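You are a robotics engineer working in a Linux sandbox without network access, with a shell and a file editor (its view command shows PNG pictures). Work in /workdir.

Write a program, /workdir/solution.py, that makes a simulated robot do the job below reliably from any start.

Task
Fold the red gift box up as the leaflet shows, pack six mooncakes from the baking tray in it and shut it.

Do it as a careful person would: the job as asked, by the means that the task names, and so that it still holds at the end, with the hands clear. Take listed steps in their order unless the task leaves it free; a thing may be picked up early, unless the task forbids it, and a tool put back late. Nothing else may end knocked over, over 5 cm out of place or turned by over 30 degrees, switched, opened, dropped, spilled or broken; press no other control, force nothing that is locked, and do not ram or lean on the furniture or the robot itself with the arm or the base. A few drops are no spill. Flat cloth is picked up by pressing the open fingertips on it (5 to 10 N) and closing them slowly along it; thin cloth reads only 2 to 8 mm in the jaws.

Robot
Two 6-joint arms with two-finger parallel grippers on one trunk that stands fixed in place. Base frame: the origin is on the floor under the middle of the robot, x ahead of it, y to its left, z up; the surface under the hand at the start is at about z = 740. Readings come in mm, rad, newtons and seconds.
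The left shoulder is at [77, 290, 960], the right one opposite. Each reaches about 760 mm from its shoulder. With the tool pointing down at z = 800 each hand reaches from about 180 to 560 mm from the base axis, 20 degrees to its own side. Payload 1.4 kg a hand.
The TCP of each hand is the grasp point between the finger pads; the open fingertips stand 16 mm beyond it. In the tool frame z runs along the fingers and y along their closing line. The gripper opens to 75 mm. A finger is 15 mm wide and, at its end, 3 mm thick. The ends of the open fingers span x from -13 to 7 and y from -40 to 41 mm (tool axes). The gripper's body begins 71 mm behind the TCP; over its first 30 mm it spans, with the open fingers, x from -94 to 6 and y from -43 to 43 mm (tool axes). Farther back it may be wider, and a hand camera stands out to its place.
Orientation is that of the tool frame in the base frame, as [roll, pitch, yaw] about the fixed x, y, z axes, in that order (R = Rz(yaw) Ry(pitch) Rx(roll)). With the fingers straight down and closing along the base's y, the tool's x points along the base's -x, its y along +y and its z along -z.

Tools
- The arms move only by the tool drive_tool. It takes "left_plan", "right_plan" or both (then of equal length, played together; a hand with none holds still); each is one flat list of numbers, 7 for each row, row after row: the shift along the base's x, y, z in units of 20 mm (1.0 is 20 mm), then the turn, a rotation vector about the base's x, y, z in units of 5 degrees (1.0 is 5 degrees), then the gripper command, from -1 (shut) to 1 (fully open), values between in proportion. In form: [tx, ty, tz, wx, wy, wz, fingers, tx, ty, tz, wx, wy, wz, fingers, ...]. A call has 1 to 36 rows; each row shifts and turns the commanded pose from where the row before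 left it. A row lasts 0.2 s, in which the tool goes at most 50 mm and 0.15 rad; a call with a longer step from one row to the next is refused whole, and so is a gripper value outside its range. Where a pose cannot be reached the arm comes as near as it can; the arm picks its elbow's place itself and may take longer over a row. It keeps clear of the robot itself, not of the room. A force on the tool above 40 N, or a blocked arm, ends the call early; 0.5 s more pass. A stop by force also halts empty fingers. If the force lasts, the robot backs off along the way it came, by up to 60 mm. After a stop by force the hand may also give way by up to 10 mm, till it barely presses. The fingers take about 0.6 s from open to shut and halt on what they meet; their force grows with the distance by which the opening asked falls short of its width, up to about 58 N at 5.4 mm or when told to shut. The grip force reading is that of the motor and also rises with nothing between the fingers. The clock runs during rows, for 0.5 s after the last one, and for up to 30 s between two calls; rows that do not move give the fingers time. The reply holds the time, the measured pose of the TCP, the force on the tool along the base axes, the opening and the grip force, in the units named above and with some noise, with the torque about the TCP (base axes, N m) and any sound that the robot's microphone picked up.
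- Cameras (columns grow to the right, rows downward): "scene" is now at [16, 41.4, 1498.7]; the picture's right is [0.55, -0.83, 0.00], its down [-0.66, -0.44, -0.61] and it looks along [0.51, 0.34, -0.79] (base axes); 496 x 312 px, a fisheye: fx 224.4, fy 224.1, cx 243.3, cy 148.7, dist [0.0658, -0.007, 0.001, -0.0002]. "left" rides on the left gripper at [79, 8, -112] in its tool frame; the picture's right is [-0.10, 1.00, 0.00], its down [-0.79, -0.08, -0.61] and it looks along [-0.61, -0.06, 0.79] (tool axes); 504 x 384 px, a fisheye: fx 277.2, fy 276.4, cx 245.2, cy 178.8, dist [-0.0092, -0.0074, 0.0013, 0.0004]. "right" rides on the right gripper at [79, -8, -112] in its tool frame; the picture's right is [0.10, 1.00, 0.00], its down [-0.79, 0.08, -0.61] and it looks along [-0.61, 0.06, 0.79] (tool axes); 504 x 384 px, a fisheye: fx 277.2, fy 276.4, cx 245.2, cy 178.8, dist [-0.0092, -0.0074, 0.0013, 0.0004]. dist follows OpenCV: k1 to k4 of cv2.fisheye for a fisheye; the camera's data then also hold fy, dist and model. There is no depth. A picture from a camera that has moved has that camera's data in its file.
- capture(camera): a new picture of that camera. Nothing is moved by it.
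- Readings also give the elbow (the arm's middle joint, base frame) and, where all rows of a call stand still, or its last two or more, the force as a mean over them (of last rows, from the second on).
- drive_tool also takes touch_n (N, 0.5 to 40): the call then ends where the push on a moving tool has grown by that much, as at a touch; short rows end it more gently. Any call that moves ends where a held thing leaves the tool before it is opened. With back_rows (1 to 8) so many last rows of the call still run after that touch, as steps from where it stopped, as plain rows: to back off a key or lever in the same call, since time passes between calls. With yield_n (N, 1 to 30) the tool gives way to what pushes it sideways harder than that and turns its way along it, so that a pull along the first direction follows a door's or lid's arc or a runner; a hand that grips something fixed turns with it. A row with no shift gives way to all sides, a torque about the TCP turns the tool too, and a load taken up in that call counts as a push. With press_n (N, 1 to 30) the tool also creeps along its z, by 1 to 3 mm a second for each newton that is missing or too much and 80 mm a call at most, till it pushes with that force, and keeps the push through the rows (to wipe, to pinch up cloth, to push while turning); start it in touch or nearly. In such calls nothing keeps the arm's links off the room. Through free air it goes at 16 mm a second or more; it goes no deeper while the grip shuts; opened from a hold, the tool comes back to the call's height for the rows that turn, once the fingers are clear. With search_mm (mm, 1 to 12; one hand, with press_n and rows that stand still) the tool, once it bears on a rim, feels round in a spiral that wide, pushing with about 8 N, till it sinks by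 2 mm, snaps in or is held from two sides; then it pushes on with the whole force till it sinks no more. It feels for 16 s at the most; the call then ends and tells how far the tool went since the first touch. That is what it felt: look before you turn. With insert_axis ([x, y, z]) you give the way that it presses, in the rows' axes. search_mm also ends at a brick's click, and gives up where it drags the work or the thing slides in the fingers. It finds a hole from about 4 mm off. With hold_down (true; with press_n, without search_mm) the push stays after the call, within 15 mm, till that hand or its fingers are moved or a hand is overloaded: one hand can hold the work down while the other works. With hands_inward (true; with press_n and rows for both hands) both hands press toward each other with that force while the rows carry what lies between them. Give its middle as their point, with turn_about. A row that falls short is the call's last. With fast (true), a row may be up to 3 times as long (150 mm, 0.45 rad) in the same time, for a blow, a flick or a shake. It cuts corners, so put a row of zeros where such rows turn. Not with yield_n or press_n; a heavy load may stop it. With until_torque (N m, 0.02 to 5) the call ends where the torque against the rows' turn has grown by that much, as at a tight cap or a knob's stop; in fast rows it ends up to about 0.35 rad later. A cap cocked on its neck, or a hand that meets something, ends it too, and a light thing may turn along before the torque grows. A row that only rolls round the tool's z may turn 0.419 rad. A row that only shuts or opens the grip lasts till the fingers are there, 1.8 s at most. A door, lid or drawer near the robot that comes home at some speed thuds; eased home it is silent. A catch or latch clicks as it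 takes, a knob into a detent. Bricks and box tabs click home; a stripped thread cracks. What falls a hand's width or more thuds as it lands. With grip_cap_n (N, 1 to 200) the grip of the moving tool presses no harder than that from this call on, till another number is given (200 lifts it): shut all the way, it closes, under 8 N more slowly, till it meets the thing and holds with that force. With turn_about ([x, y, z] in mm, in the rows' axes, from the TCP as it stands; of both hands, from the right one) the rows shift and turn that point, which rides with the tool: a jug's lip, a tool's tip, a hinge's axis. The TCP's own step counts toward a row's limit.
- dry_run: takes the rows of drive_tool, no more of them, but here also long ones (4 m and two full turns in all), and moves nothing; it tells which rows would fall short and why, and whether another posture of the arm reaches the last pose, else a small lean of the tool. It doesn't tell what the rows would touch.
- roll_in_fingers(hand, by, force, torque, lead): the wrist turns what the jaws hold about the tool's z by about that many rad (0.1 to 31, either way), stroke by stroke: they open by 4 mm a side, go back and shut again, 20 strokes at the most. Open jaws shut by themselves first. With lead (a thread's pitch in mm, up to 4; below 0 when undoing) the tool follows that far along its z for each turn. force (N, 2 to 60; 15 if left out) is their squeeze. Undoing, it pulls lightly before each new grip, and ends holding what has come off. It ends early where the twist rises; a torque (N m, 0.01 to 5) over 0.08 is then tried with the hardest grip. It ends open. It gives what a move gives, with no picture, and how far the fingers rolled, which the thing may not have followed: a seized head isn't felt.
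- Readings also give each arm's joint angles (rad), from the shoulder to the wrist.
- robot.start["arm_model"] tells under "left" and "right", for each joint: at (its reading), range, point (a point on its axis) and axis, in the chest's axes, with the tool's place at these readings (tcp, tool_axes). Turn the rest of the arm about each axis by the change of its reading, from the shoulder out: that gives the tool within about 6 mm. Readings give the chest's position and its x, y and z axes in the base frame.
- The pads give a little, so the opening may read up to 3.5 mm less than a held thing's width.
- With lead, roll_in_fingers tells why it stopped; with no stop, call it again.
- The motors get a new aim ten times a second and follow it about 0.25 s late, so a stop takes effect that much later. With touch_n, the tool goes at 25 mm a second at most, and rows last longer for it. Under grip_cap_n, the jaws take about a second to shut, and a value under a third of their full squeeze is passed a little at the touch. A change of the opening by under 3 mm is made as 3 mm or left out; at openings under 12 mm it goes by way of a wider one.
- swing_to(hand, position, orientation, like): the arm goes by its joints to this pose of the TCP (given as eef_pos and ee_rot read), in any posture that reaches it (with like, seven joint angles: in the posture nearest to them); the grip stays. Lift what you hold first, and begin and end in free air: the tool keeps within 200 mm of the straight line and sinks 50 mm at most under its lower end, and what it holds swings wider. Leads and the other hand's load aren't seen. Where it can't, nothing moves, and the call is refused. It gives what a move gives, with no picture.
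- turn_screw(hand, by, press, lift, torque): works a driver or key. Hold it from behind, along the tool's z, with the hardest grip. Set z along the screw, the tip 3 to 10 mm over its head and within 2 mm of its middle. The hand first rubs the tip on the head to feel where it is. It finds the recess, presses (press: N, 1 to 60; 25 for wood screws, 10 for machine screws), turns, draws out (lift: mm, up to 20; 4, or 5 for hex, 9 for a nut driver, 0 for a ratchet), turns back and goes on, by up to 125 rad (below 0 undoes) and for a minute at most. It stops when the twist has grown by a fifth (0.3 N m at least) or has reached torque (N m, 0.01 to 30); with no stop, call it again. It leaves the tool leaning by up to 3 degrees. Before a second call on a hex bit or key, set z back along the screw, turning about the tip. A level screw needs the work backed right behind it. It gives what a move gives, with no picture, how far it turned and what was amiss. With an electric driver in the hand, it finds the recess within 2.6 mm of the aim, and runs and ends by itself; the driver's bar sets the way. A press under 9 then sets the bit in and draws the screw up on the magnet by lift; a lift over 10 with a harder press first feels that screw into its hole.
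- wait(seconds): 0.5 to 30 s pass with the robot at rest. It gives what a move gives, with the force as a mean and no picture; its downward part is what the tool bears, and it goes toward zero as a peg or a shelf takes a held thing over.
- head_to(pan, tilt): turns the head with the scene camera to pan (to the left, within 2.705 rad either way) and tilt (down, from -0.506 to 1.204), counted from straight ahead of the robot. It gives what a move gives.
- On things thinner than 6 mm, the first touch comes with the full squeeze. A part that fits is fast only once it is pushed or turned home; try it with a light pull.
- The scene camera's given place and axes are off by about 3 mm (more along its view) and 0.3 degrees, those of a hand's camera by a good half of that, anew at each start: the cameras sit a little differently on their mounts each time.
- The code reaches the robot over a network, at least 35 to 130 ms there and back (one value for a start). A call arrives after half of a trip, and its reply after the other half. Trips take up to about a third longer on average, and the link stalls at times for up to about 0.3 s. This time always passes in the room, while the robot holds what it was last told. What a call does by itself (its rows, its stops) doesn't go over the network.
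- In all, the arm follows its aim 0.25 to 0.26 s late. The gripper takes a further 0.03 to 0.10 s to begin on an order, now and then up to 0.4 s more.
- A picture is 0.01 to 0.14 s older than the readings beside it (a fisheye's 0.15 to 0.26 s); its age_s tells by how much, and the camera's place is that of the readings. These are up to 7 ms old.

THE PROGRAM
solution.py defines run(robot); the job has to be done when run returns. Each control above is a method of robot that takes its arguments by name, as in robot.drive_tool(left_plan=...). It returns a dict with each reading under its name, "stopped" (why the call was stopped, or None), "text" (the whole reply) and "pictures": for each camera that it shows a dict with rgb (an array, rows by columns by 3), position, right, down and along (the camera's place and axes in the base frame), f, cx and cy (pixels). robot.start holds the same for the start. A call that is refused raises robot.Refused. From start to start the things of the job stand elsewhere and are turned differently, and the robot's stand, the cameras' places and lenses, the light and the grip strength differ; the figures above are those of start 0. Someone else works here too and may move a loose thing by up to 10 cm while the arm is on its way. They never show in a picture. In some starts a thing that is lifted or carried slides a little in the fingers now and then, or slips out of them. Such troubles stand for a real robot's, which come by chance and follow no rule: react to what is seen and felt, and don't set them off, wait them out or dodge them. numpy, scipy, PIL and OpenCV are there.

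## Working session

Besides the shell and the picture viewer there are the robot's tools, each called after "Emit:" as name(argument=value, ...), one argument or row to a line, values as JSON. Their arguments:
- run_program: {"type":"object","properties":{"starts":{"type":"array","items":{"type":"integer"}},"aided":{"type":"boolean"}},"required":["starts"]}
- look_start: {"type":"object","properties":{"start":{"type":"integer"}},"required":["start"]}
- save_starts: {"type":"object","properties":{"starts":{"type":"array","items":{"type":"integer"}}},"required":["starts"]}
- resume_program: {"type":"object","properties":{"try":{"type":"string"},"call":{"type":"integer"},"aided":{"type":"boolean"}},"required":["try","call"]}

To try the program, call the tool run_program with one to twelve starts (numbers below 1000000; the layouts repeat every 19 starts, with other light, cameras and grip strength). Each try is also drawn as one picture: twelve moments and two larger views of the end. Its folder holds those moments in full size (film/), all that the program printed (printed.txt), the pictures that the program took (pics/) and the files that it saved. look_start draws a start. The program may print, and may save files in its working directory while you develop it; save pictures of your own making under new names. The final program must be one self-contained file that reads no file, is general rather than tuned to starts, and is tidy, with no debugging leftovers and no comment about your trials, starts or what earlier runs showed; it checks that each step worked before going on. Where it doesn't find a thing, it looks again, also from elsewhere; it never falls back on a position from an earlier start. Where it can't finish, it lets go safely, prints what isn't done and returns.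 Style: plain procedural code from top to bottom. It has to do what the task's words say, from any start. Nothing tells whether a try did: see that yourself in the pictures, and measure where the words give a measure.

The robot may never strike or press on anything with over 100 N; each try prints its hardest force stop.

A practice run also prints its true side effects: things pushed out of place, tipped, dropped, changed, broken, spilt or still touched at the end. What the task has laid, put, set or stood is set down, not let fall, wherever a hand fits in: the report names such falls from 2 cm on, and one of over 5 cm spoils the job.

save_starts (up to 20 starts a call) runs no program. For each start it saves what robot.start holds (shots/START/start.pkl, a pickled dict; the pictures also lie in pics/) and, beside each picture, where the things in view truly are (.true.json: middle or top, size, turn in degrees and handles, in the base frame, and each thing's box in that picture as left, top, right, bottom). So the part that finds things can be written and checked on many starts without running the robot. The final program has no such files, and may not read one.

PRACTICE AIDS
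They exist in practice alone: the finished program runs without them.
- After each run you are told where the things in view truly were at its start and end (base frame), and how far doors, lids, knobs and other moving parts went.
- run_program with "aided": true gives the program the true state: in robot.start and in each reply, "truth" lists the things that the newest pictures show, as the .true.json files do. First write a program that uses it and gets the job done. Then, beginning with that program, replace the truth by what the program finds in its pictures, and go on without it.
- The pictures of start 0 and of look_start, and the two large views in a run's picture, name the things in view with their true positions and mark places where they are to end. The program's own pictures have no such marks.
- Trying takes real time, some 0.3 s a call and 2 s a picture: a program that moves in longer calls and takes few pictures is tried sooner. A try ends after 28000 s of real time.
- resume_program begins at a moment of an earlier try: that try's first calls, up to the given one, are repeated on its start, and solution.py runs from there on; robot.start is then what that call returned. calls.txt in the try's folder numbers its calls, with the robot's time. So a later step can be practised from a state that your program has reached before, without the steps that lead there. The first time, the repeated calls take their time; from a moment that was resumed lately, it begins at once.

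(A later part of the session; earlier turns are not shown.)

View /workdir/tmp/a.png

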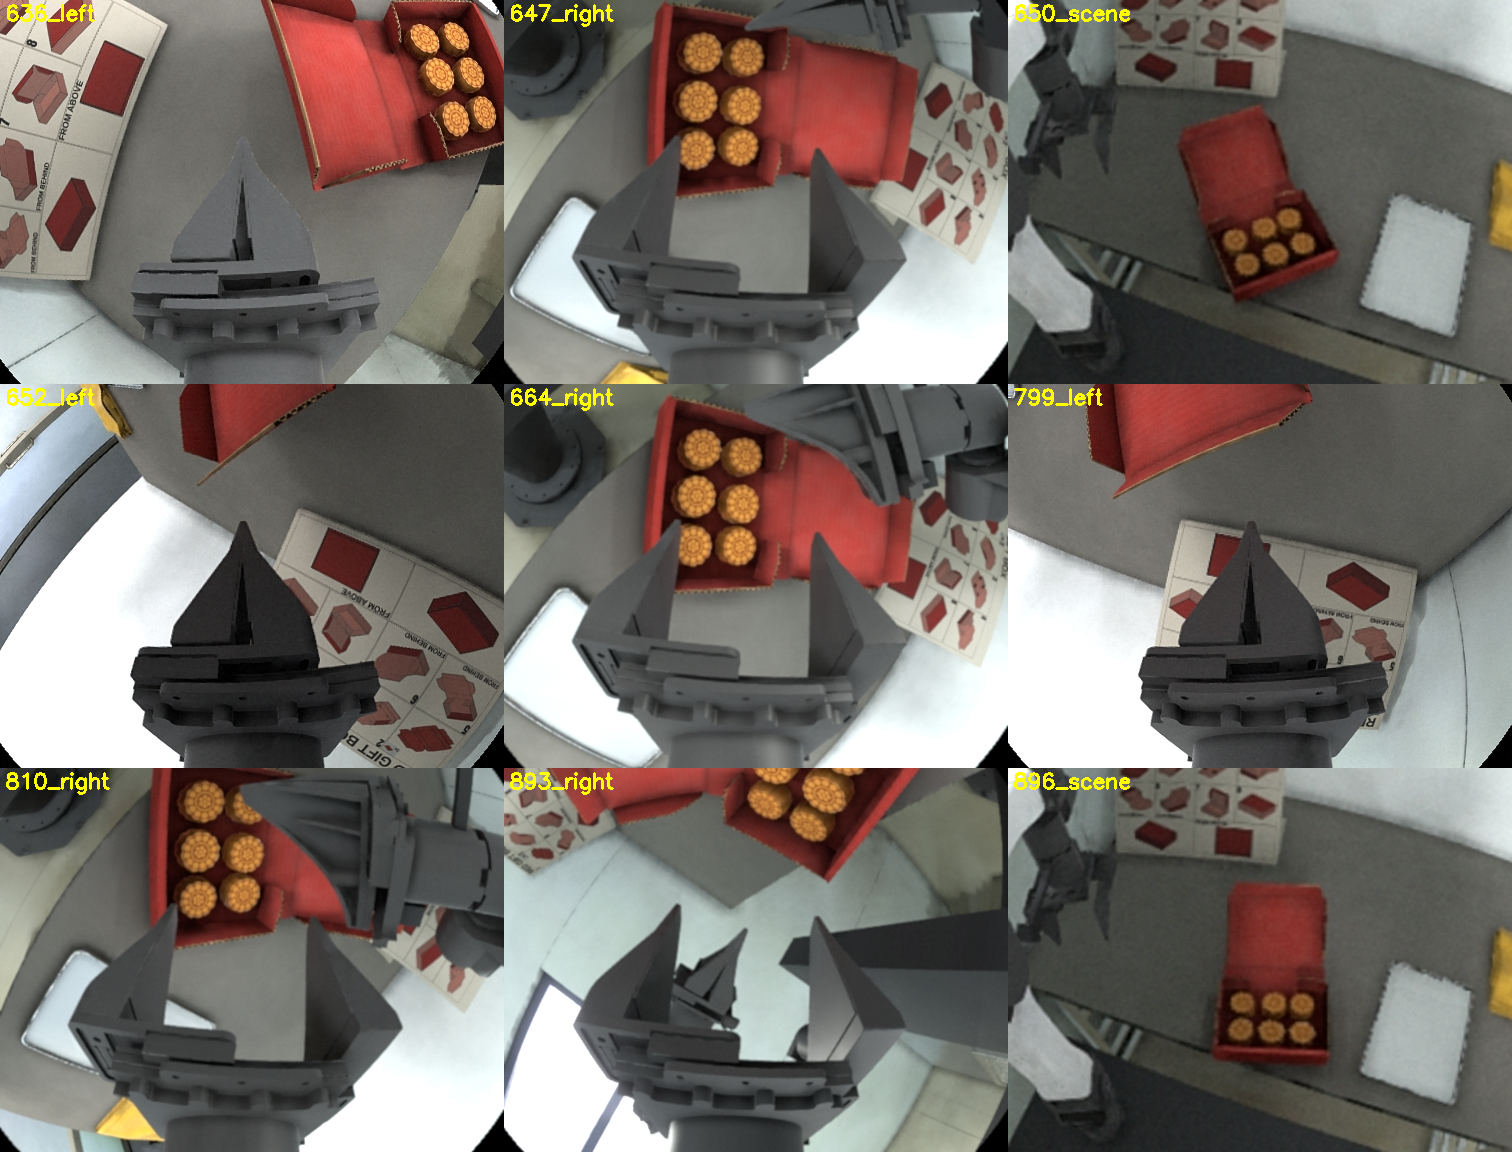

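```bash
cd /workdir; cat tmp/rs.py; cat tmp/sw2.py | head -20; python3 - <<'EOF'
import glob,os
caps=[l.split() for l in open('runs/126_start138/calls.txt') if 'capture' in l]
pics=sorted((os.path.basename(f)[:-4] for f in glob.glob('runs/126_start138/pics/*.png')),key=lambda s:int(s.split('_')[0]))
pics=[p for p in pics if not p.startswith('000')]
print(len(caps),len(pics))
for c,p in zip(caps[::-1],pics[::-1]):
    if 620<int(p.split('_')[0])<655: print(c[:2],p)
EOF
grep -h "DONE making room for the cakes" runs/11[57]_*/log.txt | sed 's/.*|//' | grep -o " back=[0-9-]*\| lid=[0-9-]*\| flap=[0-9]*" | tr -d '\n' | sed 's/ back=/; /g'; sed -n '/^def contact/,/^def /p;/^def overhang/,/^def /p' src/p6_strokes.py; sed -n '/^def steered/,/^def /p' src/p5_plan.py
```

```text
# rs.py DIR CALL STOP stepwise [done]
import sys,json,os
d,c,stop,sw=sys.argv[1:5]; p='/workdir/tmp/resume.json'
j=json.load(open(p)) if os.path.exists(p) else {}
t=open(f'/workdir/runs/{d}/calls.txt').read().split('\n')[int(c)-1].split(); assert t[0]==c,t
j={k:v for k,v in j.items() if abs(float(k)-float(t[1]))>0.5}
j[t[1]]=[f'/workdir/runs/{d}/state_{c}.pkl',None if stop=='-' else stop,int(sw),int(sys.argv[5]) if len(sys.argv)>5 else 0]
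assert os.path.exists(j[t[1]][0]); json.dump(j,open(p,'w')); print(t[1],j[t[1]])
import sys,re
# sw2.py DIR from to: compact lid log
d,a,b=sys.argv[1],int(sys.argv[2]),int(sys.argv[3]); out=[]; n=0; box=None
for l in open(f'runs/{d}/log.txt'):
    m=re.match(r'#(\d+)',l)
    if m: n=int(m[1])
    if not (a<=n<=b or n==0 and a==0): continue
    m=re.match(r'#(\d+) t=\d+ (\w) tip \[(.*?)\] e \[(.*?)\] (\[.*?\])',l)
    g=lambda k:(re.search(r'\b'+k+r'=(-?\d+)',l.split('|')[-1]) or [0,'-'])[1]
    bx=re.search(r'box=\[(.*?)\]',l)
    mv=''
    if bx:
        x=[int(v) for v in bx[1].split()]
        if box and (abs(x[0]-box[0])+abs(x[1]-box[1])+abs(x[3]-box[3])>2): mv=f' BOX({x[0]-box[0]},{x[1]-box[1]},{x[3]-box[3]})'
        box=x if mv or not box else box
    if m and m[5]!='[]':
        tip=[round(float(x)) for x in m[3].split()]; e=[round(float(x)) for x in m[4].split()]
        out.append(f"{m[1]}{m[2]}({tip[0]},{tip[2]})e({e[0]},{e[1]},{e[2]}) {g('back')}/{g('lid')}/{g('flap')}{mv}")
    elif ' look ' in l: out.append('look'+(re.search(r'err \[.*?\]',l) or ['   '])[0][3:]+' '.join(re.findall(r'(?:back|lid|flap)=\d+/\d+',l))+mv)
    elif l.startswith(('TROUBLE','=====','FINISHED','FAILED','NOTE','Trace','  File')) or 'Error' in l: out.append('\n'+l.strip())
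181 181
['615', '1226.6'] 653_scene
['614', '1226.3'] 652_left
['612', '1219.4'] 650_scene
['609', '1212.4'] 647_right
['598', '1195.9'] 636_left
['596', '1187.3'] 634_scene
['593', '1179.9'] 631_right
; 31 flap=60; 30 flap=60 lid=4 flap=61; 29; 32 flap=60 flap=60; 30; 30 flap=60; 33 flap=60; 32 flap=60; 31 flap=60; 30 flap=60; 31 flap=58; 30 flap=61; 30 flap=60; 32 flap=60; 30 flap=60 flap=60; 33; 31 flap=60; 32 flap=60; 31 lid=13 flap=57; 33 flap=60 flap=60; 30; 30 flap=59 flap=60; 33; 30 flap=60def contact(crease, panel, angles, rim, inward, rot, overlap, finger=0):
    """Where a fingertip must be to bear on a panel's outer face, reaching over a place of its rim, and the
    force that bends the crease from there.  A finger that stands steeper than the panel bears on the rim with its flank."""
    def part(vectors, direction, least):
        return np.maximum(vectors @ direction, least)[..., None]
    frame = panel_at(panel, angles)
    edge, normal, across, along = carry(frame, np.r_[rim, 0]), frame[:3, 2], frame[:3, :3] @ inward, rot[..., 2]
    steep = part(along, -normal, 0)
    way = np.where(steep, along, across)
    tip = edge + way * np.minimum(overlap / np.hypot(steep, part(way, across, 0.4)), (edge[2] - 1.5) / part(way, -Z, 0.01))
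    press = unit(normal * part(along, across, 0.05) + across * steep)
    used = FINGER * finger >= abs(finger) if finger else FINGER != 0
    points = (HAND_CENTRES[used] - TIP * Z) @ np.swapaxes(rot, -1, -2) + (tip - edge)[..., None, :]
    depths = [(points @ d + HAND_RADII[used]) / part(press, d, 0.01) for d in (normal, across)]
    tip = tip - press * np.minimum(*depths).max(-1, keepdims=True)
    push = unit(press + 0.35 * normal)
    arm = (lever(crease, angles, np.where(steep, edge, tip)) * push).sum(-1, keepdims=True)
    return tip, push * np.minimum(moment(crease) / np.maximum(arm, 1), 9)


def overhang(rot, normal):
def overhang(rot, normal):
    """By how much the shut fingers, 29 mm up, stand out beyond their tips in a direction."""
    reach = (normal @ rot) @ HAND_CENTRES.T + HAND_RADII
    return reach[..., HAND_CENTRES[:, 2] == -13].max(-1) - reach[..., HAND_CENTRES[:, 2] == 15].max(-1)


def sweep_path(crease, rim, inward, pushes, by_tip, fixed, rots):
def steered(stroke, touched):
    """Choices for a stroke that may take another orientation at each waypoint: for either hand the cheapest sequence
    of orientations, found by dynamic programming, and such as keep the hand more to its own side."""
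    points, choices = stroke(repeat(ROTATIONS)), []
    whim = (ROTATIONS * np.random.default_rng(S.setbacks).normal(size=(3, 3))).sum((1, 2)) * 3 * max(S.setbacks - 1, 0)
    for hand in HANDS:
        side, stages = S.arm[hand].side * Y, [fitting(hand, point, touched) for point in points]
        for aside in (0 * X, side, side + X, side - X) if all(len(stage[0]) for stage in stages) else ():
            total, trail, last, joints = np.zeros(len(stages[0][0])), [], stages[0][0], stages[0][4]
            for index, own, tight, middle, q in stages:
                ways = total[:, None] + np.where(TURNS[np.ix_(last, index)] < 27, (cdist(joints, q) / 5) ** 2, np.inf)
                total, last, joints = ways.min(0) + own + whim[index] + tight - 0.5 * middle @ aside, index, q
                trail.append(ways.argmin(0))
            pick, rots, cost = total.argmin(), [], 0
            for (index, own, *_), back in zip(stages[::-1], trail[::-1]):
                rots, cost, pick = [ROTATIONS[index[pick]]] + rots, cost + own[pick] / len(stages), back[pick]
            if np.isfinite(total.min()):
                choices.append((cost, partial(stroke, rots)))
    return choices


def route(hand, tool, gap):
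```

```bash
cd /workdir; cmp solution.py final_126.py && echo same; wc -l solution.py; python3 -m py_compile solution.py && echo ok; grep -nE "open\(|pickle|truth|/workdir|np\.load|imwrite|\.save\(" solution.py | head; python3 -m pyflakes solution.py 2>&1 | head
```

```text
same
2709 solution.py
ok
python3.13: No module named pyflakes
```

```bash
cd /workdir; sed -n 1,40p solution.py; echo ...; grep -niE "\b(trial|start [0-9]|earlier run|debug|todo|fixme|hack|practice|aided)\b" solution.py | head; echo ...; tail -n 60 solution.py; for d in runs/126_start*; do echo "$d: $(tail -n 1 $d/printed.txt)"; done
```

```text
"""Fold the red gift box, pack six mooncakes from the tray in it and shut it.

Lengths are in mm.  The box frame has its origin on the table under the middle of the box's
floor, u (x) toward the lid, v (y) to the left and z up.  Poses are 4 x 4 matrices.
"""
import re
from collections import Counter
from contextlib import suppress
from functools import partial, reduce
from itertools import repeat
from types import SimpleNamespace

import cv2
import numpy as np
from scipy.ndimage import gaussian_filter, map_coordinates
from scipy.spatial.distance import cdist
from scipy.spatial.transform import Rotation

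HANDS = ("left", "right")
TABLE = 740.0
X, Y, Z = np.eye(3)
CUBE = np.array([(x, y, z) for x in (-1, 1) for y in (-1, 1) for z in (-1, 1)])


class Failed(Exception):
    """A step did not work out and cannot be repaired."""


class Interrupted(Exception):
    """A stroke cannot go on as planned, but may be tried anew."""


# ---------------------------------------------------------------- geometry

def unit(v):
    v = np.asarray(v, float)
    return v / (np.linalg.norm(v, axis=-1, keepdims=True) + 1e-12)


def turn(axis, degrees):
...
913:        trial, option = min(trials, key=lambda pair: pair[0].misfit, default=(best, {}))
914:        if trial.misfit > best.misfit - 150:
916:        best, changes = trial, {**changes, **option}
...
    """The steps of the job in their order."""
    left_side = partial(plan_ahead, ({}, partial(plan_side_lift, "left")), ({"left side": 12}, partial(plan_side_sweep, "left")))
    steps = [job_step("making room for the left side", left_side, FOR_SIDES, patience=1)]
    for name in SIDES:
        steps += [job_step(f"starting the {name} side", partial(plan_side_lift, name), FOR_SIDES, angle_of(name + " side"), 7, 5),
                  job_step(f"folding the {name} side up", partial(plan_side_sweep, name), FOR_SIDES, angle_of(name + " side"), 82, 62)]
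    steps += [job_step(f"folding the {name} {end} ear in", partial(plan_ear, name, end), FOR_EARS[end], angle_of(f"{name} {end} ear"), 68, 55, 3)
              for end in ("back", "front") for name in SIDES]
    steps += [job_step("starting the front wall", partial(plan_tilt, "front", (68, 60)), FOR_FRONT, angle_of("front"), 16, 12),
              job_step("rolling the front wall over the ears", plan_front_roll, FOR_FRONT, angle_of("front"), 78, 78),
              job_step("pressing the tabs home", plan_front_press, FOR_FRONT, lambda: S.clicks, 2, 0, 5),
              job_step("starting the back wall", partial(plan_tilt, "back", (66, 58, 50, 42)), FOR_BACK, lid_off_table, 5, 3, 3)]
    for name in SIDES:
        steps += [job_step(f"starting the {name} wing", partial(plan_wing_start, name), FOR_WINGS[name], angle_of(name + " wing"), 25, 20),
                  job_step(f"folding the {name} wing", partial(plan_wing_sweep, name), FOR_WINGS[name], angle_of(name + " wing"), 90, 75, 3)]
    steps += [job_step("raising the back wall", plan_back, FOR_BACK, lambda: np.inf if S.packed else angle_of("back", "lid")(), 26, 20, 3),
              job_step(FOLDING_FLAP, plan_flap, FOR_LID, lambda: np.inf if lid_is_in() else bends()["flap"], np.inf, 30, 1),
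              job_step("making room for the cakes", partial(plan_ahead, ({}, plan_shutting), ({}, plan_packing)), FOR_LID, patience=1)]
    steps += [job_step(f"packing mooncake {count}", plan_packing, FOR_LID, lambda: len(S.packed), count, count) for count in range(1, CAKES + 1)]
    return steps + [job_step("shutting the lid", plan_shutting, FOR_LID, lid_is_in, 1, 1),
                    job_step("pressing the lid down", plan_pat, FOR_LID, angle_of("back", "lid"), np.inf, 168, 1)]


def redo(what):
    """Count a step as not yet tried."""
    S.finished.discard(what)
    S.tries[what] = 0


def first_undone(steps):
    """The first step that is not done as the box now is."""
    for step in steps:
        content = step.what in S.finished or S.tries[step.what] >= step.patience
        if step.measure() < (step.least if content else step.wanted):
            return step
        S.finished.add(step.what)
    return None


def work_through(steps):
    """Do the steps, going back to an earlier one whenever its work has come undone."""
    while step := first_undone(steps):
        S.setbacks = int(np.ceil(S.tries[step.what]))
        if S.tries[step.what] >= MOST_TRIES:
            raise Failed(f"{step.what} did not work")
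        S.clicks *= int(bends()["front"] > 70)
        S.refusals *= S.setbacks > 0
        S.tries[step.what] += attempt(step.what, step.planner, step.places)


def run(robot):
    begin(robot)
    steps = job_steps()
    try:
        survey()
        work_through(steps)
        print("The box is folded, packed with six mooncakes and shut.")
    except (Failed, Interrupted) as trouble:
        clear_hands()
        print(f"Stopped: {trouble}.  Not done:", ", ".join(step.what for step in steps[steps.index(first_undone(steps) or steps[-1]):]))
runs/126_start137: The box is folded, packed with six mooncakes and shut.
runs/126_start138: Stopped: shutting the lid did not work.  Not done: shutting the lid, pressing the lid down
runs/126_start139: The box is folded, packed with six mooncakes and shut.
runs/126_start140: The box is folded, packed with six mooncakes and shut.
runs/126_start141: The box is folded, packed with six mooncakes and shut.
runs/126_start142: The box is folded, packed with six mooncakes and shut.
runs/126_start143: The box is folded, packed with six mooncakes and shut.
runs/126_start144: The box is folded, packed with six mooncakes and shut.
runs/126_start145: The box is folded, packed with six mooncakes and shut.
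runs/126_start146: The box is folded, packed with six mooncakes and shut.
runs/126_start147: The box is folded, packed with six mooncakes and shut.
runs/126_start148: The box is folded, packed with six mooncakes and shut.
```

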